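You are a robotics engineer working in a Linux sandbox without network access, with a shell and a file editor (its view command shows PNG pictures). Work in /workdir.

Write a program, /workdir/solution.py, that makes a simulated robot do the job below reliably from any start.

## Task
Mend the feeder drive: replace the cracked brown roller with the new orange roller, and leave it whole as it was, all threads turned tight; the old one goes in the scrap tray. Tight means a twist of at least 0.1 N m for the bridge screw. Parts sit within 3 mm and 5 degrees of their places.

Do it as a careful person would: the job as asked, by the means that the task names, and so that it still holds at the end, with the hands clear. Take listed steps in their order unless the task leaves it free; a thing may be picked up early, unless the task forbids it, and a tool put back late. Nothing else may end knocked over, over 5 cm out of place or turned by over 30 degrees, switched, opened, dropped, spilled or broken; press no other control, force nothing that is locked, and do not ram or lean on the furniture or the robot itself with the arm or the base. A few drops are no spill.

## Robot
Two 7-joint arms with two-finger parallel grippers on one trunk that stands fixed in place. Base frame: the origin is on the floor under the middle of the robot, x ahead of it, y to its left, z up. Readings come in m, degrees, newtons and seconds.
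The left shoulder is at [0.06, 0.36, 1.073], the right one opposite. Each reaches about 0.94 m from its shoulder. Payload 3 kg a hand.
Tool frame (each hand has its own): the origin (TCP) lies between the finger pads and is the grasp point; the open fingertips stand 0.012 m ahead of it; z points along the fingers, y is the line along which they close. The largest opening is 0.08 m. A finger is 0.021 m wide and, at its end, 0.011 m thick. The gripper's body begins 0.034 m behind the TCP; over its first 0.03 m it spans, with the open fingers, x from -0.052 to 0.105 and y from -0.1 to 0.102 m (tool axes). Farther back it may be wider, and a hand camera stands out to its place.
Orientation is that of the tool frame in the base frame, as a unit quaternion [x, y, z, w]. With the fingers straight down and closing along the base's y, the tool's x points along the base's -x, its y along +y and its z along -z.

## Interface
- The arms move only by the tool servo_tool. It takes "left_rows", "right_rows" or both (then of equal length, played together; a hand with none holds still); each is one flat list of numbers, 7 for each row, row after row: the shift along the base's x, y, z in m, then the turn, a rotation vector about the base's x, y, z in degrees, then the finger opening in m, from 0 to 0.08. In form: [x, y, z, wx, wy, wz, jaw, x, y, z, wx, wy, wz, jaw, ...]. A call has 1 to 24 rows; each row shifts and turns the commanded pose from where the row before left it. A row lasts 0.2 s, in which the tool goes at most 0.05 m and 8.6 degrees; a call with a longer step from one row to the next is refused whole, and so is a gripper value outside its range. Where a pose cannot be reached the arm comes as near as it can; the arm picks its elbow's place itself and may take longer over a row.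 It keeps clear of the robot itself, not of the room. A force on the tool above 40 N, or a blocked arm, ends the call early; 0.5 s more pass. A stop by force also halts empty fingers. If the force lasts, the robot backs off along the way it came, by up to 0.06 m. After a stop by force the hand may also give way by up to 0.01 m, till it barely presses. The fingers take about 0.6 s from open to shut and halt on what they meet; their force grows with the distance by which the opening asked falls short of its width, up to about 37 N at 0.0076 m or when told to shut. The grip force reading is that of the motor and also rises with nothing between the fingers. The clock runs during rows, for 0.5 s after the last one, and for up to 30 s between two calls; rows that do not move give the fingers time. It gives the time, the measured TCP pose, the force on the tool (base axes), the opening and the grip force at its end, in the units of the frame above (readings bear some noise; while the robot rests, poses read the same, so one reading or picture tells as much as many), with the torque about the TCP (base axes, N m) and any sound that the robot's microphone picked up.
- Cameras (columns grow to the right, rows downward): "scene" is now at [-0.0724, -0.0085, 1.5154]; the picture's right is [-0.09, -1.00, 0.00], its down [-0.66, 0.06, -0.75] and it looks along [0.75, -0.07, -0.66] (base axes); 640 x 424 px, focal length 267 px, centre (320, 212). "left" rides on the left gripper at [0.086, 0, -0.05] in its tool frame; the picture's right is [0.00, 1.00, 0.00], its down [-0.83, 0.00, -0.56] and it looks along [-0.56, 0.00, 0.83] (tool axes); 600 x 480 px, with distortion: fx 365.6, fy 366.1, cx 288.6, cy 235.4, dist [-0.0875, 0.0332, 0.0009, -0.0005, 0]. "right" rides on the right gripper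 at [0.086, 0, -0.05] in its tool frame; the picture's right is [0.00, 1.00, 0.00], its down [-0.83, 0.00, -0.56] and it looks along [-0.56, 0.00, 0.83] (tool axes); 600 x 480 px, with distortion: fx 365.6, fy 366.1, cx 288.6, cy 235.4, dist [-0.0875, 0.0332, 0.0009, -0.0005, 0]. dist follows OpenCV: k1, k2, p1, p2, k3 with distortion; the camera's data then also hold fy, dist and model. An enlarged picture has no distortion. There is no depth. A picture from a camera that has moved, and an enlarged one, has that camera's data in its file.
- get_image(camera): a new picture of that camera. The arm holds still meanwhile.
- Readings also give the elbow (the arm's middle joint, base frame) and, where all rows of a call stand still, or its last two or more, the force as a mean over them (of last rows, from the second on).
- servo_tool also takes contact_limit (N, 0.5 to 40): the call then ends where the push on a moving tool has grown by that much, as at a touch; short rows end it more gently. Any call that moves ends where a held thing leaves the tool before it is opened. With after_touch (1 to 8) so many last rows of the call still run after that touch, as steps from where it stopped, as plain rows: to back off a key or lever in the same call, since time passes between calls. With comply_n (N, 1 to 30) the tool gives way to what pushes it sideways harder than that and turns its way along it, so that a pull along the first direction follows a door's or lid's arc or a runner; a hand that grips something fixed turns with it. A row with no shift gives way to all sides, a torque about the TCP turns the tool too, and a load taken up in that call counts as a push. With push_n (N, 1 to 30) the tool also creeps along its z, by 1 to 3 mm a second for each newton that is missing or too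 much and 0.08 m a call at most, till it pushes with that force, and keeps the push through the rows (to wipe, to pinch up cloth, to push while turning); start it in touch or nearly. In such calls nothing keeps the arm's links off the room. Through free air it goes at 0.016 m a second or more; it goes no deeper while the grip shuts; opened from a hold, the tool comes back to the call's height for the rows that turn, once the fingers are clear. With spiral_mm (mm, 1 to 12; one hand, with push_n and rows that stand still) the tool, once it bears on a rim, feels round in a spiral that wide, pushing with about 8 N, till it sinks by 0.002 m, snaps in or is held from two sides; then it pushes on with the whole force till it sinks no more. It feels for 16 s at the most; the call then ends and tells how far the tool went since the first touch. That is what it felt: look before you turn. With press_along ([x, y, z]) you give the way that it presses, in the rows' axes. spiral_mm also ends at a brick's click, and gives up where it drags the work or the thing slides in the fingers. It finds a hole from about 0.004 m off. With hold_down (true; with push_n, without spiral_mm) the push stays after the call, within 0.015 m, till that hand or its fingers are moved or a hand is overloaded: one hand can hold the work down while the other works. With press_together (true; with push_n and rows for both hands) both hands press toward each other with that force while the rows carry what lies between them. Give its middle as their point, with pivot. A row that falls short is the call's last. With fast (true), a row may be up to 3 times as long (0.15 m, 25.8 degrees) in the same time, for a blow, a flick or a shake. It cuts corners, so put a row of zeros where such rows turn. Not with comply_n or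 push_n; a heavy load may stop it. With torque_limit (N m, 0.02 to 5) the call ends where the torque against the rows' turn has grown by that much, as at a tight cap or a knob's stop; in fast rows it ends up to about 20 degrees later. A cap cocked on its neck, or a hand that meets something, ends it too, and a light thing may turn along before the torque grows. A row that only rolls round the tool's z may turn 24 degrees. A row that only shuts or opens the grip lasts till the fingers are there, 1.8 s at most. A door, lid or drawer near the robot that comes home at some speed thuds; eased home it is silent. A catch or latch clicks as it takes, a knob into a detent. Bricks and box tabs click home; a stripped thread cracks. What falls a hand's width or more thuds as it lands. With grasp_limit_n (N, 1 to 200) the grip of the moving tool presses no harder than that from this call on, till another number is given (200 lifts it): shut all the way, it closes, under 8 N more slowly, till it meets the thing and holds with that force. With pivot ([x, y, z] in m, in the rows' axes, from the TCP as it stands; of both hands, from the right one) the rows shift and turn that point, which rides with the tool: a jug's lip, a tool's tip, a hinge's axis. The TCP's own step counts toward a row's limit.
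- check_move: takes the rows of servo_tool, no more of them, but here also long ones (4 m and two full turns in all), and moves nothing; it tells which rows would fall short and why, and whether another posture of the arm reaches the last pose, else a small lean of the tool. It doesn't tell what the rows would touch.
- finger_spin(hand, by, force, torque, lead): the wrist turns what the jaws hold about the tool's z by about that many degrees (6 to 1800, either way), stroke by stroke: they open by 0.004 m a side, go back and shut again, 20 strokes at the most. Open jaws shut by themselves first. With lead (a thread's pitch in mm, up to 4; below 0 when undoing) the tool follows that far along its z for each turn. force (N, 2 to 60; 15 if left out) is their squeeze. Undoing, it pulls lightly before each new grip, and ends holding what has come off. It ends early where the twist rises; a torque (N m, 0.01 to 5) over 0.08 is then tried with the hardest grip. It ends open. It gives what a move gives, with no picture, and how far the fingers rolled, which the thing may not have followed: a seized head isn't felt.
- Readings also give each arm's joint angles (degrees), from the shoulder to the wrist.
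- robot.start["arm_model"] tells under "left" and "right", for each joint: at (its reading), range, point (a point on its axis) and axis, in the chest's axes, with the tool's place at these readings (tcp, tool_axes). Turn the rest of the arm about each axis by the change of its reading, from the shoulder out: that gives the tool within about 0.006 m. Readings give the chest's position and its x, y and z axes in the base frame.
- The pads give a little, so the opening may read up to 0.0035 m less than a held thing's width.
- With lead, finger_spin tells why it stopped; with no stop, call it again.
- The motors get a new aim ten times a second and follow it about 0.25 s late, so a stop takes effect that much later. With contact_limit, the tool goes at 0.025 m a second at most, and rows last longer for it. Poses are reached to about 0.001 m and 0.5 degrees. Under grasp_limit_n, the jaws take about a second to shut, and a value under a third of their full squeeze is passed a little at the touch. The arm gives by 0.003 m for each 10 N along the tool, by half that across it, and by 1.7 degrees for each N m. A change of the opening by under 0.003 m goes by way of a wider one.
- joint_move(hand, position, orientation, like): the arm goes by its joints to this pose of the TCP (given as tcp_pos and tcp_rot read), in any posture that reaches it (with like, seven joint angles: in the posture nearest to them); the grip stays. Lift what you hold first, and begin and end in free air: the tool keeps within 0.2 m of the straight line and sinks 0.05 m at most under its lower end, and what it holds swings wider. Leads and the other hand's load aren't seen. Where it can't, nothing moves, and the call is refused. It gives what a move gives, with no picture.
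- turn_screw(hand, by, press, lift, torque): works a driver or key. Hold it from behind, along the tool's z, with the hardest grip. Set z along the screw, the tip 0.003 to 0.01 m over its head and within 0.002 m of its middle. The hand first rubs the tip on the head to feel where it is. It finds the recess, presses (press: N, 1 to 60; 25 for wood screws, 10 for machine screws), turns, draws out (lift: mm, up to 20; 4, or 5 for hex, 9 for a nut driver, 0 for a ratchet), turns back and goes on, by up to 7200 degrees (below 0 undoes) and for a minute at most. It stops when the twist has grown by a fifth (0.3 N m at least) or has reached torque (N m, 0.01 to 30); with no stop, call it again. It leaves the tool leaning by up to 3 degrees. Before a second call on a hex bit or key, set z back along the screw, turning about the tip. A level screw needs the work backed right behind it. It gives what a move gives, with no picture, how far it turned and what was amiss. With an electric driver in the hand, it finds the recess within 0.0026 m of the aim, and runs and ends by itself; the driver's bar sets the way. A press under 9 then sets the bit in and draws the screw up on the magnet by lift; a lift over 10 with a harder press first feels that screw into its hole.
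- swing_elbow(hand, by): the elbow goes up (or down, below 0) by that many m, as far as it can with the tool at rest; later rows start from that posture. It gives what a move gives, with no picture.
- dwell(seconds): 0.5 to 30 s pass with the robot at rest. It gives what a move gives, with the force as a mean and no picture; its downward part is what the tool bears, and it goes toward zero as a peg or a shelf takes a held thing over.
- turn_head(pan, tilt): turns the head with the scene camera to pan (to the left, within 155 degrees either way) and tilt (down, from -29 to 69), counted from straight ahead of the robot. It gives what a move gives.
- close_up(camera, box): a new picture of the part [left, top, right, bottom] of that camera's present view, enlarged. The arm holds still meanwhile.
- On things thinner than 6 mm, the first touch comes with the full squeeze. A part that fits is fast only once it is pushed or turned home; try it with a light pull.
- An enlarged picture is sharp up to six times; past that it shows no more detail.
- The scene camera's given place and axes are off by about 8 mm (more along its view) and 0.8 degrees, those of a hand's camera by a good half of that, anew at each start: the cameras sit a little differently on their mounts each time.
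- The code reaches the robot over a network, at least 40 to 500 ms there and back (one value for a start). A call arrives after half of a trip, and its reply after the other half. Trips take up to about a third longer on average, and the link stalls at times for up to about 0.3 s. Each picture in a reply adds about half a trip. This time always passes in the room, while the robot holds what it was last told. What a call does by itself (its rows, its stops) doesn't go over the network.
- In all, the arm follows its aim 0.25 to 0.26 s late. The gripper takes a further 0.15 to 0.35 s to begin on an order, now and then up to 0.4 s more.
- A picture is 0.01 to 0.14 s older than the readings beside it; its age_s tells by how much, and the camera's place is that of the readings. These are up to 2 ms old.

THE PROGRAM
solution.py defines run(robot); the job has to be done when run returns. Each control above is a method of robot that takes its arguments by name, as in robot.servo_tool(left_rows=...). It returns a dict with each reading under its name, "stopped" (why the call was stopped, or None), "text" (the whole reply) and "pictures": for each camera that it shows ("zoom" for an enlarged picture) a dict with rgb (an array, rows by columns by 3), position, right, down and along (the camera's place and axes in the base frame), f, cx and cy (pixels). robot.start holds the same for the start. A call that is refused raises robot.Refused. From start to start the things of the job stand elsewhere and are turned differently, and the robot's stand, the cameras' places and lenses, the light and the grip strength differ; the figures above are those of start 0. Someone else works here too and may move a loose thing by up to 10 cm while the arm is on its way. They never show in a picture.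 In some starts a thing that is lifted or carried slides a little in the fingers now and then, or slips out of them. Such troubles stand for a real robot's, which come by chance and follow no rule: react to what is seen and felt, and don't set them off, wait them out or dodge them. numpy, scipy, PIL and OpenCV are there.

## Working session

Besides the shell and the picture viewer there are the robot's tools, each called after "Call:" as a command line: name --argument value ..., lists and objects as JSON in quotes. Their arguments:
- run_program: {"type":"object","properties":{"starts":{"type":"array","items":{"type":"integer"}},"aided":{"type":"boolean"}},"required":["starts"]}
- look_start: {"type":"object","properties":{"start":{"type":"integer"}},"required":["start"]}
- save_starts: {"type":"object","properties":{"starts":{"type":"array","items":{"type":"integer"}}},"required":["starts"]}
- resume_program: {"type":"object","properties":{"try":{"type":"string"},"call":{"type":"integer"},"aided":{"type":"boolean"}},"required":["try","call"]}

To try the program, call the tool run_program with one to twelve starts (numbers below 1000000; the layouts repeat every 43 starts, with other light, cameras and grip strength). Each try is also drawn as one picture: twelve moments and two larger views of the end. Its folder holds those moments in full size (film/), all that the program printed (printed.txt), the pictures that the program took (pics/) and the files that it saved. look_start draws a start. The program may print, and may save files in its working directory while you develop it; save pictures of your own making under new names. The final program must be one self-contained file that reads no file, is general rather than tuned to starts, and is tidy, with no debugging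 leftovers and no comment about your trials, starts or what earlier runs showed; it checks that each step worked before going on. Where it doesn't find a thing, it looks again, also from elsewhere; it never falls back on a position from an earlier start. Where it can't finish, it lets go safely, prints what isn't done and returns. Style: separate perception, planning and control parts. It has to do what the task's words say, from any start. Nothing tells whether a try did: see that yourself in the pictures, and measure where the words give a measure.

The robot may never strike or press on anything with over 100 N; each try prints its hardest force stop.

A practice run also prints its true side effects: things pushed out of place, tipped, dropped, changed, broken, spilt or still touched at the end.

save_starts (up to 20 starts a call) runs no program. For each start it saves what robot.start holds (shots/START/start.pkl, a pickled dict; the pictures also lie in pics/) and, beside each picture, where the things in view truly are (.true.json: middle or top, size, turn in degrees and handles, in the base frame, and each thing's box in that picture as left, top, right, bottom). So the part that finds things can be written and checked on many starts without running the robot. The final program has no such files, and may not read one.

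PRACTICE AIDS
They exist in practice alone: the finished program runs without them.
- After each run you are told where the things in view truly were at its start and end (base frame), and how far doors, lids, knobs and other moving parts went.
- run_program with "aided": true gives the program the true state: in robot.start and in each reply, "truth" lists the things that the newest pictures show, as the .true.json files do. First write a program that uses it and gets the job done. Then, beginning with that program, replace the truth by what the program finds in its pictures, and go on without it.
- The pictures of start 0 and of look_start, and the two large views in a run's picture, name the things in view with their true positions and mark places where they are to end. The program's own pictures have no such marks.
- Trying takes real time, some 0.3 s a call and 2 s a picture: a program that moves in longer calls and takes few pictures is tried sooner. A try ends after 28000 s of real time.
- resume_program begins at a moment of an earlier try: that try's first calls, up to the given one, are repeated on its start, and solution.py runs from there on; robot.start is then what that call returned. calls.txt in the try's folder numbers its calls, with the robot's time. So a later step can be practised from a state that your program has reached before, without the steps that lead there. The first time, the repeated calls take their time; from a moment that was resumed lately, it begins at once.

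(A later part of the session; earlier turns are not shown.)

```bash
cd /workdir; cat -n src/3_perception.py | sed -n 1,300p
```

```text
     1	# ======================================================================================================================
     2	# Perception
     3	# ======================================================================================================================
     4	
     5	class View:
     6	    """A picture with the model of the camera that took it."""
     7	
     8	    def __init__(self, picture, frame=None):
     9	        axes = Rotation.from_matrix(np.column_stack([picture[key] for key in ("right", "down", "along")]))
    10	        self.frame = pose(picture["position"], axes.as_matrix()) if frame is None else frame
    11	        self.image = picture["rgb"].astype(np.float32)
    12	        self.size = np.array(self.image.shape[1::-1])
    13	        self.focal = np.array([picture["f"], picture.get("fy", picture["f"])])
    14	        self.centre = np.array([picture["cx"], picture["cy"]])
    15	        self.distortion = np.array(picture.get("dist", np.zeros(5)), float)
    16	        self.clear = np.ones(self.image.shape[:2], np.uint8)
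    17	
    18	    def mask_fingers(self, tool, gap):
    19	        for side in (1, -1):
    20	            pad = grid((-0.0105, 0.0105), (0, 0.011), (0.012, -0.008))
    21	            shank = np.vstack([grid((-0.0105, 0.0105), (0.004, 0.015), -0.004), grid((-0.012, 0.012), (0.006, 0.032), -0.045)])
    22	            for body in (pad, shank):
    23	                pixels = self.project(apply(tool, (body + (0, gap / 2, 0)) * (1, side, 1)))
    24	                cv2.fillConvexPoly(self.clear, cv2.convexHull(pixels.astype(np.int32)), 0)
    25	
    26	    def project(self, points):
    27	        local = apply(inv(self.frame), points)
    28	        x, y = np.moveaxis(local[..., :2] / np.maximum(local[..., 2:], 0.01), -1, 0)
    29	        k1, k2, p1, p2, k3 = self.distortion
    30	        r2 = np.minimum(x * x + y * y, 4)
    31	        gain = 1 + r2 * (k1 + r2 * (k2 + r2 * k3))
    32	        bent = [x * gain + 2 * p1 * x * y + p2 * (r2 + 2 * x * x), y * gain + 2 * p2 * x * y + p1 * (r2 + 2 * y * y)]
    33	        return np.stack(bent, -1) * self.focal + self.centre
    34	
    35	    def ray(self, pixel):
    36	        bent = (np.asarray(pixel, float) - self.centre) / self.focal
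    37	        straight = cv2.undistortPoints(bent.reshape(1, 1, 2), np.eye(3), self.distortion).ravel()
    38	        return self.frame[:3, :3] @ np.r_[straight, 1]
    39	
    40	    def meet(self, pixel, z):
    41	        """The point that a pixel shows at a height."""
    42	        ray = self.ray(pixel)
    43	        return self.frame[:3, 3] + ray * (z - self.frame[2, 3]) / ray[2]
    44	
    45	    def sees(self, points, border=8):
    46	        pixels = self.project(points)
    47	        inside = np.all((pixels > border) & (pixels < self.size - border), axis=-1)
    48	        column, row = np.clip(pixels, 0, self.size - 1).astype(int).T
    49	        return inside & (self.clear[row, column] > 0)
    50	
    51	    def sample(self, pixels, image=None, blend=cv2.INTER_CUBIC):
    52	        pixels = np.clip(pixels - 0.5, -9, 9999).astype(np.float32, copy=False)
    53	        return cv2.remap(self.image if image is None else image, pixels, None, blend)
    54	
    55	    @cached_property
    56	    def features(self):
    57	        """Maps of brightness, of edge strength and of each colour, free of the camera's colour cast."""
    58	        smooth = cv2.GaussianBlur(self.image, (0, 0), 0.8)
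    59	        greys = smooth[np.ptp(smooth, axis=2) < 0.3 * smooth.max(axis=2)]
    60	        tint = np.median(greys[greys.sum(axis=1) >= np.median(greys.sum(axis=1))], axis=0)
    61	        red, green, blue = np.moveaxis(smooth / tint, 2, 0)
    62	        total = red + green + blue + 0.1
    63	        redness, yellowness, light = (red - green) / total, (green - blue) / total, np.log(total / 3.1)
    64	        strength, hue = np.hypot(redness, yellowness), np.degrees(np.arctan2(yellowness, redness))
    65	        maps = {"light": light, "redness": redness,
    66	                "edge": np.minimum(np.hypot(*np.gradient(light)), 0.06) / 0.06,
    67	                "black": np.clip(-light, 0, 1) * np.clip(cv2.blur(redness - yellowness, (5, 5)) / 0.06, 0.15, 1) * (cv2.dilate(redness, np.ones((5, 5))) < 0.13),
    68	                "red": (strength > 0.17) & (hue > -25) & (hue < 12),
    69	                "orange": (strength > 0.26) & (hue > 13) & (hue < 47),
    70	                "yellow": (strength > 0.13) & (hue > 48) & (hue < 95),
    71	                "brown": (strength > 0.08) & (strength < 0.28) & (hue > -10) & (hue < 40) & (light < -0.3)}
    72	        maps["brown"] &= ~maps["red"]
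    73	        return {name: values.astype(np.float32) * self.clear for name, values in maps.items()}
    74	
    75	
    76	# ---- Coarse search. A clue says that a feature is higher at some points of a thing than at others, and by how much.
    77	
    78	def line(start, end, count=9):
    79	    return np.linspace(start, end, count)
    80	
    81	
    82	def clues_for(thing):
    83	    if thing is DRIVE:
    84	        beside = line((-0.08, -0.031, PLATE_TOP), (0.085, -0.03, PLATE_TOP))
    85	        rim = np.vstack([line((-0.1, -0.051, PLATE_TOP), (0.1, -0.051, PLATE_TOP), 3), beside,
    86	                         line((0.1, -0.04, PLATE_TOP), (0.1, 0.04, PLATE_TOP), 5)])
    87	        surround = np.vstack([line((-0.1, -0.075, 0), (0.1, -0.075, 0)), line((0.13, -0.04, 0), (0.13, 0.04, 0), 5)])
    88	        white = line((-0.074, -0.044, PLATE_TOP), (-0.006, -0.044, PLATE_TOP))
    89	        red = line((0.041, -0.043, PLATE_TOP), (0.079, -0.043, PLATE_TOP))
    90	        return [("light", white, beside, 0.6), ("light", surround, rim, 0.6), ("redness", red, beside[5:], 0.17),
    91	                ("redness", red, line((0.041, -0.064, PLATE_TOP), (0.079, -0.064, PLATE_TOP)), 0.17)]
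    92	    if thing is TRAY:
    93	        return [("red", grid(np.linspace(-0.058, 0.058, 7), np.linspace(-0.043, 0.043, 5), 0.02),
    94	                 np.vstack([grid((-0.08, 0.08), np.linspace(-0.04, 0.04, 5), 0.02),
    95	                            grid(np.linspace(-0.05, 0.05, 5), (-0.065, 0.065), 0.02)]), 0.9)]
    96	    if thing is DRIVER:
    97	        return [("yellow", circle(0.009, (0, 0, 0.195), 8), circle(0.035, (0, 0, 0.195), 8), 0.9),
    98	                ("light", circle(0.035, (0, 0, 0.15), 8), circle(0.005, (0, 0, 0.15), 8), 0.8)]
    99	    middle = (0, 0, 0.75 * thing.height)
   100	    if thing is BRIDGE:
   101	        return [("black", circle(0.003, middle, 6), circle(0.02, middle, 12), 0.5)]
   102	    if thing is FALLEN:
   103	        handle, shaft = line((0, -0.02, 0.024), (0, 0.02, 0.024)), line((0, 0.075, 0.01), (0, 0.12, 0.01))
   104	        return [("yellow", circle(0.006, (0, 0.044, 0.024), 8), circle(0.027, (0, 0.044, 0.024), 12), 0.8),
   105	                ("black", handle, np.vstack([handle + (x, 0, 0) for x in (-0.028, 0.028)]), 0.35),
   106	                ("edge", shaft, np.vstack([shaft + (x, 0, 0) for x in (-0.016, 0.016)]), 0.6)]
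   107	    return [(thing.colour, circle(0.6 * thing.radius, middle, 12), circle(1.9 * thing.radius, middle, 12), 0.9)]
   108	
   109	
   110	def search(view, clues, area, yaws=(0,), step=0.003, doubted=()):
   111	    """The level pose within an area that meets the clues best, and how well: about 1 where the thing is.
   112	
   113	    Places that are doubted come later.
   114	    """
   115	    margin = int(max(norm(points[:, :2], axis=1).max() for clue in clues for points in clue[1:3]) / step) + 1
   116	    xs, ys = (np.arange(low - margin * step, high + margin * step, step) for low, high in area)
   117	    distance = norm(view.frame[:3, 3] - (xs.mean(), ys.mean(), BENCH))
   118	    cell, layers = np.ones([int(step * view.focal[0] / distance / 2) * 2 + 1] * 2, np.uint8), {}
   119	
   120	    def mean_at(feature, points, yaw):
   121	        key = feature, points[0, 2]
   122	        if key not in layers:
   123	            pixels = view.project(grid(xs, ys, BENCH + key[1])).reshape(len(xs), len(ys), 2)
   124	            image = cv2.dilate(view.features[feature], cell) if feature == "edge" else view.features[feature]
   125	            layers[key] = cv2.GaussianBlur(view.sample(pixels, cv2.blur(image, cell.shape)), (0, 0), 0.6)
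   126	        cells = np.rint(points @ turn("z", yaw).T / step).astype(int) + margin
   127	        rows, columns = weight.shape
   128	        return sum(layers[key][i:i + rows, j:j + columns] for i, j, _ in cells) / len(cells)
   129	
   130	    weight = np.ones((len(xs) - 2 * margin, len(ys) - 2 * margin))
   131	    for x, y in doubted:
   132	        weight[np.hypot(xs[margin:-margin, None] - x, ys[margin:-margin] - y) < 0.015] *= 0.6
   133	    results = []
   134	    for yaw in yaws:
   135	        met = [np.clip((mean_at(feature, high, yaw) - mean_at(feature, low, yaw)) / full, 0, 1.5)
   136	               for feature, high, low, full in clues]
   137	        score = cv2.GaussianBlur(np.prod(met, axis=0) ** (1 / len(met)), (0, 0), 0.6)
   138	        i, j = np.unravel_index((score * weight).argmax(), score.shape)
   139	        results.append((score[i, j] * weight[i, j], flat((xs[i + margin], ys[j + margin], BENCH), yaw), score[i, j]))
   140	    return max(results, key=lambda result: result[0])[1:]
   141	
   142	
   143	def around(frame, span):
   144	    return [(value - span, value + span) for value in frame[:2, 3]]
   145	
   146	
   147	def spot(view, thing, area=AREA, doubted=()):
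   148	    """Where a thing stands, to a few millimetres of what the camera tells, or None."""
   149	    yaws = {DRIVE: range(-180, 180, 4), FALLEN: range(-180, 180, 4), TRAY: range(-180, 0, 10)}.get(thing, (0,))
   150	    found, score = search(view, clues_for(thing), area, yaws, 0.002 if isinstance(thing, Part) else 0.003, doubted)
   151	    return found if score > (0.35 if isinstance(thing, Part) else 0.5) else None
   152	
   153	
   154	# ---- Fine fit. An edge is a row: a point, the direction there, and the colour by which the inner side stands out.
   155	
   156	TINTS = {"light": np.full(3, 1 / 3), "dark": np.full(3, -1 / 3), "any": np.zeros(3),
   157	         "red": np.array([1, -0.5, -0.5]), "brown": np.array([1, -0.5, -0.5]),
   158	         "orange": np.array([1, -0.2, -0.8]), "yellow": np.array([0.5, 0.5, -1])}
   159	
   160	
   161	def segments(starts, ends, tint, spacing):
   162	    """Evenly spaced edges along straight lines."""
   163	    steps = ends - starts
   164	    counts = np.maximum(1, np.rint(norm(steps, axis=1) / spacing)).astype(int)
   165	    shares = np.concatenate([(np.arange(count) + 0.5) / count for count in counts])[:, None]
   166	    starts, steps = np.repeat(starts, counts, axis=0), np.repeat(steps, counts, axis=0)
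   167	    return np.c_[starts + shares * steps, steps / norm(steps, axis=1, keepdims=True), np.tile(TINTS[tint], (len(steps), 1))]
   168	
   169	
   170	def loop(corners, tint, spacing=0.004):
   171	    """The edges of a polygon that runs counter-clockwise."""
   172	    return segments(corners, np.roll(corners, -1, axis=0), tint, spacing)
   173	
   174	
   175	def spacing_in(view, frame):
   176	    return 4 * norm(frame[:3, 3] - view.frame[:3, 3]) / view.focal[0]
   177	
   178	
   179	def outline(view, frame, points, tint):
   180	    """The silhouette of a convex body."""
   181	    return loop(points[ConvexHull(view.project(apply(frame, points))).vertices[::-1]], tint, spacing_in(view, frame))
   182	
   183	
   184	def averted(view, frame, edges, margin=0):
   185	    """For the edges of a top face: whether the wall below is turned away from the camera."""
   186	    camera = apply(inv(frame), view.frame[:3, 3])
   187	    return np.sum((camera - edges[:, :3]) * np.cross(edges[:, 3:6], (0, 0, 1)), axis=1) < margin
   188	
   189	
   190	def drive_edges(view, frame, closed):
   191	    plate = loop(rectangle((-0.11, 0.11), (-0.055, 0.055), 0.0145), "dark", 0.011)
   192	    edges = [loop(rectangle((-0.08, 0), (-0.0494, -0.0382), PLATE_TOP), "light"),
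   193	             loop(rectangle((0.035, 0.085), (-0.0498, -0.0358), PLATE_TOP), "red"), plate[averted(view, frame, plate)]]
   194	    if closed:
   195	        bridge = loop(rectangle((-0.082, 0.082), (-0.012, 0.012), BRIDGE_TOP), "light", 0.006)
   196	        edges.append(bridge[averted(view, frame, bridge, 0.04)])
   197	    else:
   198	        edges += [loop(circle(0.0025, (u, 0, 0.047), 10), "dark") for u in POSTS]
   199	    return np.vstack(edges)
   200	
   201	
   202	def part_edges(view, frame, pieces):
   203	    """The outlines of a part's pieces and the marks on their faces, as far as they show."""
   204	    camera_z = apply(inv(frame), view.frame[:3, 3])[2]
   205	    edges, nearer = [], []
   206	    for piece in pieces[::-1] if camera_z > 0 else pieces:
   207	        marks = [loop(mark, tint, spacing_in(view, frame)) for mark, tint in piece.marks
   208	                 if (camera_z > mark[0, 2]) == (mark[0, 2] > piece.corners[:, 2].mean())]
   209	        shown = np.vstack([outline(view, frame, piece.corners, piece.colour), *marks])
   210	        for hull in nearer:
   211	            shown = shown[np.any(view.project(apply(frame, shown[:, :3])) @ hull[:, :2].T + hull[:, 2] > 2, axis=1)]
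   212	        edges.append(shown)
   213	        nearer.append(ConvexHull(view.project(apply(frame, piece.corners))).equations)
   214	    edges = np.vstack(edges)
   215	    return edges[np.sort(np.unique(view.project(apply(frame, edges[:, :3])) // 4, axis=0, return_index=True)[1])]
   216	
   217	
   218	def pad_edges(gap):
   219	    """The outer edges of the two finger pads, in the tool's frame."""
   220	    lines = np.array([((86, 27, 108.4), (86, 77, 108.4)), ((86, 94, 95), (87, 94, -35)),
   221	                      ((73, 80, -48), (-67, 80, -48)), ((-81, 67, -48), (-81, 33, -48))]) * 1e-4 + (0, gap / 2, 0)
   222	    lines = np.vstack([lines[:, ::-1], lines * (1, -1, 1)])
   223	    return segments(lines[:, 0], lines[:, 1], "dark", 0.0013)
   224	
   225	
   226	def crosswise(directions):
   227	    return directions[:, ::-1] * (-1, 1)
   228	
   229	
   230	def in_picture(view, frame, edges):
   231	    """The edges' pixels and their outward normals."""
   232	    pixels = view.project(apply(frame, edges[:, :3]))
   233	    along = view.project(apply(frame, edges[:, :3] + 1e-4 * edges[:, 3:6])) - pixels
   234	    return pixels, crosswise(along) / norm(along, axis=1, keepdims=True)
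   235	
   236	
   237	def strength(steps):
   238	    return np.abs(steps) @ TINTS["light"].astype(np.float32)
   239	
   240	
   241	def contrast(steps, edges):
   242	    tints = edges[:, 6:].astype(np.float32)
   243	    return np.where(tints.any(axis=1), sum(steps[..., i] * tints[:, i] for i in range(3)), strength(steps))
   244	
   245	
   246	def best_shift(view, frame, edges, freedom):
   247	    """The shift, along the first two free axes and in units of their freedom, that meets the most edges, and their mean step."""
   248	    pixels, normals = in_picture(view, frame, edges)
   249	    axes = np.flatnonzero(freedom[:3] > 0.001)[:2]
   250	    flows = np.array([in_picture(view, frame @ pose(np.eye(3)[axis] * freedom[axis]), edges)[0] - pixels for axis in axes])
   251	    ranges = [np.linspace(-1, 1, 2 * int(min(30, norm(flow, axis=1).mean() / 1.5)) + 3) for flow in flows]
   252	    shifts = np.stack(np.meshgrid(*ranges), -1).reshape(-1, len(axes))
   253	    pixels = np.float32(pixels + np.tensordot(shifts, flows, 1))
   254	    across, along = (view.sample(pixels - way, blend=cv2.INTER_LINEAR) - view.sample(pixels + way, blend=cv2.INTER_LINEAR)
   255	                     for way in np.float32([normals, crosswise(normals)]) * 1.5)
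   256	    steps = np.clip(contrast(across, edges) - 2 * strength(along), 0, 10).mean(axis=1)
   257	    return shifts[steps.argmax()] @ np.eye(6)[axes], steps.max()
   258	
   259	
   260	def trace(view, frame, edges, reach):
   261	    """For each edge the strongest step within reach across it: its pixel, the normal, and whether there is one."""
   262	    pixels, normals = in_picture(view, frame, edges)
   263	    offsets = np.arange(-reach - 2, reach + 2.01, 0.5)
   264	    across = pixels + normals * offsets[:, None, None]
   265	    profile = sum(view.sample(across + side * crosswise(normals)) for side in (-1, 0, 1)) / 3
   266	    steps = contrast(-2 * gaussian_filter1d(profile, 1.2, axis=0, order=1), edges)
   267	    peak = steps[4:-4].argmax(axis=0) + 4
   268	    before, top, after = (steps[peak + side, np.arange(len(edges))] for side in (-1, 0, 1))
   269	    offset = offsets[peak] + 0.5 * np.clip(0.5 * (before - after) / np.minimum(before - 2 * top + after, -1e-6), -1, 1)
   270	    return pixels + normals * offset[:, None], normals, (top > 3) & (peak > 4) & (peak < len(offsets) - 5)
   271	
   272	
   273	def fit(view, guess, edges, freedom):
   274	    """Fits edges to a picture. Returns the pose and the share of the edges that lie on a step in the picture.
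   275	
   276	    freedom is how far the guess may be off, along and about its own three axes.
   277	    """
   278	    edges = edges[view.sees(apply(guess, edges[:, :3]))]
   279	    if len(edges) < 20:
   280	        return guess, 0
   281	    freedom = np.array(freedom)
   282	    change = best_shift(view, guess, edges, freedom)[0]
   283	    for reach in (8, 5, 3, 2, 2):
   284	        pixels, normals, found = trace(view, guess @ twist(change * freedom), edges, reach)
   285	        scale = max(0.25, reach / 6 - 0.2)
   286	
   287	        def distances(values):
   288	            offsets = view.project(apply(guess @ twist(values * freedom), edges[:, :3])) - pixels
   289	            return np.sum(offsets * normals, axis=1)[found]
   290	
   291	        apart, step = distances(change), np.zeros(6)
   292	        slopes = np.column_stack([distances(change + unit / 100) - apart for unit in np.eye(6)]) * 100
   293	        for _ in range(12):
   294	            weighted = slopes.T / (scale ** 2 + (apart + slopes @ step) ** 2)
   295	            step = -np.linalg.solve(weighted @ slopes + np.eye(6), weighted @ apart + change)
   296	        change = change + step
   297	    return guess @ twist(change * freedom), np.sum(np.abs(distances(change)) < 0.8) / len(edges)
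   298	
   299	
   300	def best_fit(view, guesses, edges, freedom, least):
```

```bash
cd /workdir; cat -n src/3_perception.py | sed -n 300,600p
```

```text
   300	def best_fit(view, guesses, edges, freedom, least):
   301	    """The best fit from several guesses, or None if too small a share of its edges is met."""
   302	    best = None
   303	    for guess in guesses:
   304	        found, share = fit(view, guess, edges, freedom)
   305	        if share > least:
   306	            best, least = found, share
   307	        if share > 0.75:
   308	            break
   309	    return best
   310	
   311	
   312	def fit_drive(view, guess, closed, tilt=0.1):
   313	    guesses = [guess @ flat((0, 0, 0), yaw) for yaw in (0, 1.5, -1.5, 3, -3)]
   314	    return best_fit(view, guesses, drive_edges(view, guess, closed), (0.012, 0.012, 0.01, tilt, tilt, 2.5), 0.45)
   315	
   316	
   317	def anchored_edges(view, pieces, anchor, local):
   318	    """A part's edges in the frame of an anchor, in which it has a local pose."""
   319	    edges = part_edges(view, anchor @ local, pieces)
   320	    return np.c_[apply(local, edges[:, :3]), edges[:, 3:6] @ local[:3, :3].T, edges[:, 6:]]
   321	
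   322	
   323	def fit_part(view, pieces, anchor, local, freedom):
   324	    """Fits a part that is free to shift along and to turn about the axes of an anchor."""
   325	    for _ in range(2):
   326	        anchor, share = fit(view, anchor, anchored_edges(view, pieces, anchor, local), freedom)
   327	    return anchor @ local, share
   328	
   329	
   330	def fit_resting(view, part, guess, span):
   331	    """Fits a part that rests about as guessed, within a span. One that rests firmly keeps its tilt and its height."""
   332	    anchor, tilt = pose(apply(guess, part.waist)), part.wobble
   333	    local = inv(anchor) @ guess
   334	    if is_flat(guess):
   335	        local, tilt = pose(rotation=align(guess[:3, 2], (0, 0, np.sign(guess[2, 2])))) @ local, 1e-3
   336	    found, share = fit_part(view, part.pieces, anchor, local, (span, span, 0.003, tilt, tilt, 3 if part.oblong else 8))
   337	    ray, rise = apply(found, part.waist) - view.frame[:3, 3], part.lowest(guess) - part.lowest(found)
   338	    return pose(ray * rise / ray[2]) @ found if tilt <= 1 else found, share - 20 * abs(rise)
   339	
   340	
   341	def supports(part, point):
   342	    """The heights at which a part may rest with its middle at a point of the drive's frame."""
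   343	    inside = min(0.11 - abs(point[0]), 0.055 - abs(point[1]))
   344	    rules = [(0, inside < 0.012 or part.oblong), (PLATE_TOP, inside > -0.012), (0.037, inside > 0), (BRIDGE_TOP, inside > 0.02),
   345	             (GUIDE_TOP, part.oblong and inside > -0.012 and point[1] > 0)]
   346	    if part.seat is not None:
   347	        rules.append((part.seat[2, 3], norm(point[:2] - part.seat[:2, 3]) < 0.01))
   348	    return [height for height, holds in rules if holds]
   349	
   350	
   351	def sinks_into(part, place, drive):
   352	    """Whether a pose would put some of a part inside the drive's plate."""
   353	    return np.all(np.abs(apply(inv(drive) @ place, part.corners)) < (0.105, 0.05, PLATE_TOP - 0.007), axis=1).any()
   354	
   355	
   356	def colour_spot(part, place):
   357	    """The point at which a part shows its colour. The bridge does so on whichever face of its knob is up."""
   358	    corners = apply(place, part.corners if part in SCREWS else part.pieces[-1].corners)
   359	    return np.r_[corners.mean(axis=0)[:2], corners[:, 2].max() if part is BRIDGE else corners[:, 2].mean()]
   360	
   361	
   362	def colour_met(view, part, place):
   363	    """From 0 to 1, how far the picture has a part's colour where it should."""
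   364	    if not part.colour:
   365	        return 0.28
   366	    pixels = view.project(circle(0.004 if part is BRIDGE else 0.6 * part.radius, colour_spot(part, place), 12))
   367	    return np.clip(view.sample(pixels[None], view.features[part.colour]).mean(), 0, 1)
   368	
   369	
   370	def bearings(view, point):
   371	    """The yaws in which long straight edges pass a point, the plainest first."""
   372	    yaws, scores, strip = np.arange(0, 180), [], grid(np.linspace(-0.075, 0.075, 40), np.arange(-0.025, 0.025, 0.0005), 0)
   373	    for yaw in yaws:
   374	        points = apply(flat(point, yaw), strip)
   375	        colours = view.sample(view.project(points).reshape(40, -1, 2), blend=cv2.INTER_LINEAR)
   376	        steps = np.minimum(strength(colours[:, 2:] - colours[:, :-2]), 12) * view.sees(points).reshape(40, -1)[:, 1:-1]
   377	        profile = steps.mean(axis=0)
   378	        scores.append(np.sort(profile)[-6:].mean() - np.median(profile))
   379	    scores = np.array(scores)
   380	    peaks = yaws[scores == maximum_filter1d(scores, 7, mode="wrap")]
   381	    return sorted(peaks, key=lambda yaw: -scores[yaw])[:2]
   382	
   383	
   384	def lengthwise(view, part, point, tilt, bearings):
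   385	    """The yaws at which a tilted oblong part would show along one of some bearings."""
   386	    yaws, axis = np.arange(0, 360.5, 0.5), tilt[:, np.argmax(np.ptp(part.corners, axis=0))]
   387	    axes = Rotation.from_euler("z", yaws[:, None], degrees=True).apply(axis)
   388	    planes = [np.cross(point - view.frame[:3, 3], turn("z", bearing)[:, 0]) for bearing in bearings]
   389	    return yaws[np.nonzero(np.diff(np.sign(planes @ axes.T)))[1]]
   390	
   391	
   392	def postures(view, part, point, drive):
   393	    """The ways in which a part that shows at a point may rest, the likeliest first."""
   394	    freedom = np.array([0.8, 0.8, 0, 0, 0, 0]) * part.radius
   395	    lines, likely = bearings(view, point) if part.oblong else None, []
   396	    for level, (pitch, roll) in product((0, PLATE_TOP, 0.019, GUIDE_TOP, 0.037, 0.047, BRIDGE_TOP), part.rests):
   397	        guesses, tilt = [], turn("xy", (roll, pitch))
   398	        for yaw in lengthwise(view, part, point, tilt, lines) if part.oblong else range(0, 360, 12 if roll % 180 else 360):
   399	            local = pose(rotation=turn("z", yaw) @ tilt)
   400	            local = pose(-colour_spot(part, local)) @ local
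   401	            anchor = pose(view.meet(view.project(point), BENCH + level - part.lowest(local)))
   402	            if level in supports(part, (inv(drive) @ anchor)[:3, 3]):
   403	                edges = anchored_edges(view, part.pieces, anchor, local)
   404	                shift, step = best_shift(view, anchor, edges[::len(edges) // 100 + 1], freedom)
   405	                guess = anchor @ twist(shift * freedom) @ local
   406	                if not sinks_into(part, guess, drive):
   407	                    guesses.append((step * (0.4 + colour_met(view, part, guess)), guess))
   408	        likely += sorted(guesses, key=lambda guess: -guess[0])[:2 if part.oblong else 4]
   409	    return [guess for _, guess in sorted(likely, key=lambda guess: -guess[0])]
   410	
   411	
   412	def locate(view, part, point, drive, witness=None):
   413	    """The pose of a part that shows at a point, or None. A second view, from elsewhere, may bear witness to it."""
   414	    best, best_score = None, 0.57
   415	    for guess in postures(view, part, point, drive)[:30]:
   416	        found, share = fit_resting(view, part, guess, part.radius / 3)
   417	        score = share + 0.4 * colour_met(view, part, found)
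   418	        if part.oblong and witness is not None and share > 0.2 and witness.sees(found[None, :3, 3])[0]:
   419	            seconded = fit(witness, found, part_edges(witness, found, part.pieces), (0.0015,) * 3 + (1,) * 3)[1]
   420	            score = (score + seconded + 0.4 * colour_met(witness, part, found)) / 2
   421	        score += part.poise * is_flat(found)
   422	        if score > best_score:
   423	            best, best_score = found, score
   424	    return best
   425	
   426	
   427	def lookalikes(view, part, middle, span):
   428	    """The points round one at which the outline of a small part shows, in any of its rests, the plainest first."""
   429	    down, right = np.gradient(cv2.GaussianBlur(view.image.mean(axis=2), (0, 0), 0.8))
   430	    across = [np.abs(right * np.cos(angle) + down * np.sin(angle)) for angle in np.linspace(0, np.pi, 12, False, dtype=np.float32)]
   431	    steps = [cv2.dilate(np.clip(across[i] - 2 * across[i - 6], 0, 4) * view.clear, np.ones((3, 3))) for i in range(12)]
   432	    steps = np.pad([step - cv2.blur(step, (15, 15)) for step in steps], ((0, 0), (250, 250), (250, 250)))
   433	    cells = middle + grid(*[np.arange(-span, span + 0.001, 0.03)] * 2, 0)
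   434	    poses = [pose(rotation=turn("xyz", (roll, pitch, yaw))) for pitch, roll in part.rests for yaw in range(0, 360, 30 if roll % 180 else 360)]
   435	    matches, points = [], []
   436	    for cell, local in product(cells[view.sees(cells, -30)], poses):
   437	        frame = pose(cell - colour_spot(part, local)) @ local
   438	        reach = min(100, int(0.02 * view.focal[0] / norm(cell - view.frame[:3, 3])))
   439	        pixels, normals = in_picture(view, frame, part_edges(view, frame, part.pieces))
   440	        ways = np.rint(np.arctan2(normals[:, 1], normals[:, 0]) * 12 / np.pi).astype(int) % 12
   441	        score = np.mean([steps[way, row:row + 2 * reach, column:column + 2 * reach]
   442	                         for way, (column, row) in zip(ways, (pixels + 250 - reach).astype(int))], axis=0)
   443	        pixel = view.project(cell) + np.unravel_index(score.argmax(), score.shape)[::-1] - reach
   444	        matches.append((score.max(), view.meet(pixel, cell[2])))
   445	    for _, point in sorted(matches, key=lambda match: -match[0]):
   446	        if all(norm(point - other) > 0.008 for other in points):
   447	            points.append(point)
   448	    return points
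   449	
   450	
   451	def agree(part, first, second):
   452	    """Whether two poses of a part are alike, as far as its looks tell."""
   453	    axes = np.abs(np.sum(first[:3, :3] * second[:3, :3], axis=0))
   454	    apart = norm(apply(first, part.waist) - apply(second, part.waist))
   455	    return apart < 0.005 and axes[2] > 0.96 and (axes[0] > 0.996 or not part.oblong)
   456	
   457	
   458	def confirm(view, part, place):
   459	    """A part's pose if it is plainly where it's thought to be, else None."""
   460	    found, share = fit_resting(view, part, place, 0.006)
   461	    return found if share > 0.42 and agree(part, found, place) else None
   462	
   463	
   464	def fit_held(view, part, tool, held):
   465	    """A held part's pose in the tool's frame: as before, unless it has plainly slid or tipped. None if it doesn't show."""
   466	    pieces, tilt = (part.pieces[1:], 1e-3) if part is BRIDGE else (part.pieces, 5)
   467	    found, share = fit_part(view, pieces, tool, held, (1e-5, 3e-4, 0.008, 1e-3, tilt, 1e-3))
   468	    found = inv(tool) @ found
   469	    if share < 0.25:
   470	        return None
   471	    return found if abs(found[2, 3] - held[2, 3]) > 0.003 or lean_of(found) > 8 else held
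   472	
   473	
   474	def find_cap(view, near):
   475	    """Where the standing screwdriver is, by the middle of its yellow cap, or None."""
   476	    guess = spot(view, DRIVER, around(near, 0.04))
   477	    if guess is None:
   478	        return None
   479	    cap, camera = apply(guess, (0, 0, CAP_MIDDLE)), view.frame[:3, 3]
   480	    _, labels, stats, middles = cv2.connectedComponentsWithStats(np.uint8(view.features["yellow"]))
   481	    column, row = np.int32(np.clip(view.project(cap), 0, view.size - 1))
   482	    label = labels[row, column]
   483	    across = np.sqrt(stats[label, cv2.CC_STAT_AREA]) * apply(inv(view.frame), cap)[2] / view.focal[0]
   484	    ray = view.ray(middles[label] + 0.5)
   485	    return flat(camera + ray * (cap[2] - camera[2]) / ray[2] - (0, 0, CAP_MIDDLE)) if 0.018 < across < 0.04 else None
   486	
   487	
   488	def tip_pixel(view, guess):
   489	    """The pixel of the held screwdriver's dark tip, which shows over bare bench at the top of its shaft, or None."""
   490	    millimetre = 0.001 * view.focal[0] / apply(inv(view.frame), guess)[2]
   491	    light = view.features["light"]
   492	    blurred, apart = cv2.blur(light, (int(3 * millimetre),) * 2), int(6 * millimetre)
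   493	    beside = np.min([np.roll(blurred, shift, axis) for shift, axis in ((apart, 1), (-apart, 1), (apart, 0))], axis=0)
   494	    darker = (beside - blurred)[apart:-apart, apart:-apart]
   495	    row, column = np.unravel_index(darker.argmax(), darker.shape)
   496	    tip = light[row:row + 2 * apart, column:column + 2 * apart] < blurred[row + apart, column + apart] + darker.max() / 2
   497	    top = np.argmax(tip.sum(axis=1) > 2.5 * millimetre)
   498	    columns = np.nonzero(tip[top + int(1.5 * millimetre):top + int(4 * millimetre)])[1]
   499	    if darker.max() < 0.3 or not columns.size:
   500	        return None
   501	    return np.array([column + columns.mean() + 0.5, row + top - 0.2 * millimetre])
   502	
   503	
   504	def fit_pads(view, tool, gap):
   505	    """The tool's pose as the camera sees it, or None."""
   506	    guesses = [pose(view.frame[:3, 2] * depth) @ tool for depth in sorted(np.arange(-0.03, 0.031, 0.003), key=abs)]
   507	    return best_fit(view, guesses, pad_edges(gap), (0.012, 0.012, 0.005, 1e-3, 1e-3, 0.6), 0.7)
   508	
   509	
   510	def find_drive(view, guess, closed, tilt=0.1):
   511	    found = fit_drive(view, guess, closed, tilt)
   512	    if found is None:
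   513	        guess = spot(view, DRIVE, around(guess, 0.13))
   514	        found = None if guess is None else fit_drive(view, guess, closed, tilt)
   515	    return found
   516	
   517	
   518	def holes(view, near):
   519	    """The dark round spots that are as wide as a pin's hole, taken to be as high as a point, and how dark each is."""
   520	    millimetre = 0.001 * view.focal[0] / norm(near - view.frame[:3, 3])
   521	    light = cv2.GaussianBlur(view.features["light"], (0, 0), 1.5 * millimetre)
   522	    shifts = np.int32(circle(8 * millimetre, count=8)[:, :2])
   523	    darker = np.min([np.roll(light, shift, (0, 1)) for shift in shifts], axis=0) - light
   524	    peaks = np.argwhere((darker == maximum_filter(darker, int(8 * millimetre))) & (darker > 0.12))
   525	    return np.reshape([view.meet(pixel[::-1] + 0.5, near[2]) for pixel in peaks], (-1, 3)), darker[tuple(peaks.T)]
   526	
   527	
   528	def find_holder(view, near):
   529	    """Where the empty holder is, by the hole in its top, or None."""
   530	    mouth = apply(near, (0, 0, HOLDER_TOP))
   531	    spots, darkness = holes(view, mouth)
   532	    darkness = darkness * (norm(spots - mouth, axis=1) < 0.02)
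   533	    return flat(spots[darkness.argmax()] - (0, 0, HOLDER_TOP)) if np.any(darkness > 0.25) else None
   534	
   535	
   536	def hole_rows(view, middle, span):
   537	    """The middles of the rows of four holes, spaced like the bridge's, near a point; the plainest first."""
   538	    (spots, darkness), rows = holes(view, middle), []
   539	    for first, last in combinations(spots, 2):
   540	        centre, length = (first + last) / 2, norm(last - first)
   541	        if 0.122 < length < 0.17 and norm(centre - middle) < span:
   542	            along, across, _ = np.abs(apply(inv(flat(centre, heading(last - first))), spots).T) * 2 * POSTS[0] / length
   543	            on_it = (along < 0.08) & (across < 0.009)
   544	            inner = np.hypot(along - ROLLER_PIN, 3 * across) < 0.005
   545	            if inner.sum() == 2 and on_it.sum() < 6:
   546	                rows.append((darkness[inner].min(), centre))
   547	    return [centre for _, centre in sorted(rows, key=lambda row: -row[0])]
   548	
   549	
   550	def holds_roller(view, tray):
   551	    """Whether as much of the tray's red floor is hidden as a roller hides."""
   552	    floor = apply(tray, slab(0.112, 0.08, OLD_ROLLER.height))
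   553	    hidden = view.sees(floor) & (view.sample(view.project(floor)[None], view.features["red"])[0] < 0.5)
   554	    return hidden.sum() > len(OLD_ROLLER.top) / 2
   555	
   556	
   557	# ---- The rest of the bench
   558	
   559	CELL, NO_BENCH, LOW, TALL = 0.005, 0.001, 0.025, 0.27
   560	CELLS = np.stack(np.meshgrid(*(np.arange(low, high, CELL) for low, high in AREA), [BENCH], indexing="ij"), -1)[:, :, 0]
   561	
   562	
   563	def silhouettes(view, places):
   564	    mask = np.zeros_like(view.clear)
   565	    for thing, frame in places.items():
   566	        body = apply(frame, np.vstack([thing.top, thing.top * (1, 1, 0)]))
   567	        cv2.fillConvexPoly(mask, cv2.convexHull(view.project(body).astype(np.int32)), 1)
   568	    return mask
   569	
   570	
   571	def clutter(view, places):
   572	    """For each cell the height of whatever stands there, apart from the things at these places."""
   573	    known = cv2.dilate(silhouettes(view, places), np.ones((13, 13), np.uint8))
   574	    smooth = cv2.morphologyEx(np.uint8(view.features["edge"] < 0.5), cv2.MORPH_OPEN, np.ones((3, 3), np.uint8))
   575	    labels = cv2.connectedComponents(smooth, connectivity=4)[1]
   576	    beside = cv2.dilate(known, np.ones((15, 15), np.uint8)) > known
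   577	    bench = labels == np.bincount(labels[beside & (labels > 0)]).argmax()
   578	    bench &= np.abs(view.features["light"] - np.median(view.features["light"][bench])) < 0.35
   579	    bench = cv2.morphologyEx(bench | known, cv2.MORPH_CLOSE, np.ones((5, 5), np.uint8))
   580	    bare = view.sample(view.project(CELLS), bench.astype(np.float32)) > 0.5
   581	    standing = np.uint8(np.maximum.accumulate(bare, axis=0) & ~bare)
   582	    standing = cv2.morphologyEx(standing, cv2.MORPH_OPEN, np.ones((3, 3), np.uint8))
   583	    tall = cv2.morphologyEx(standing, cv2.MORPH_OPEN, cv2.getStructuringElement(cv2.MORPH_ELLIPSE, (17, 17)))
   584	    return np.select([tall > 0, standing > 0, ~bare], [TALL, LOW, NO_BENCH], 0)
   585	
   586	
```

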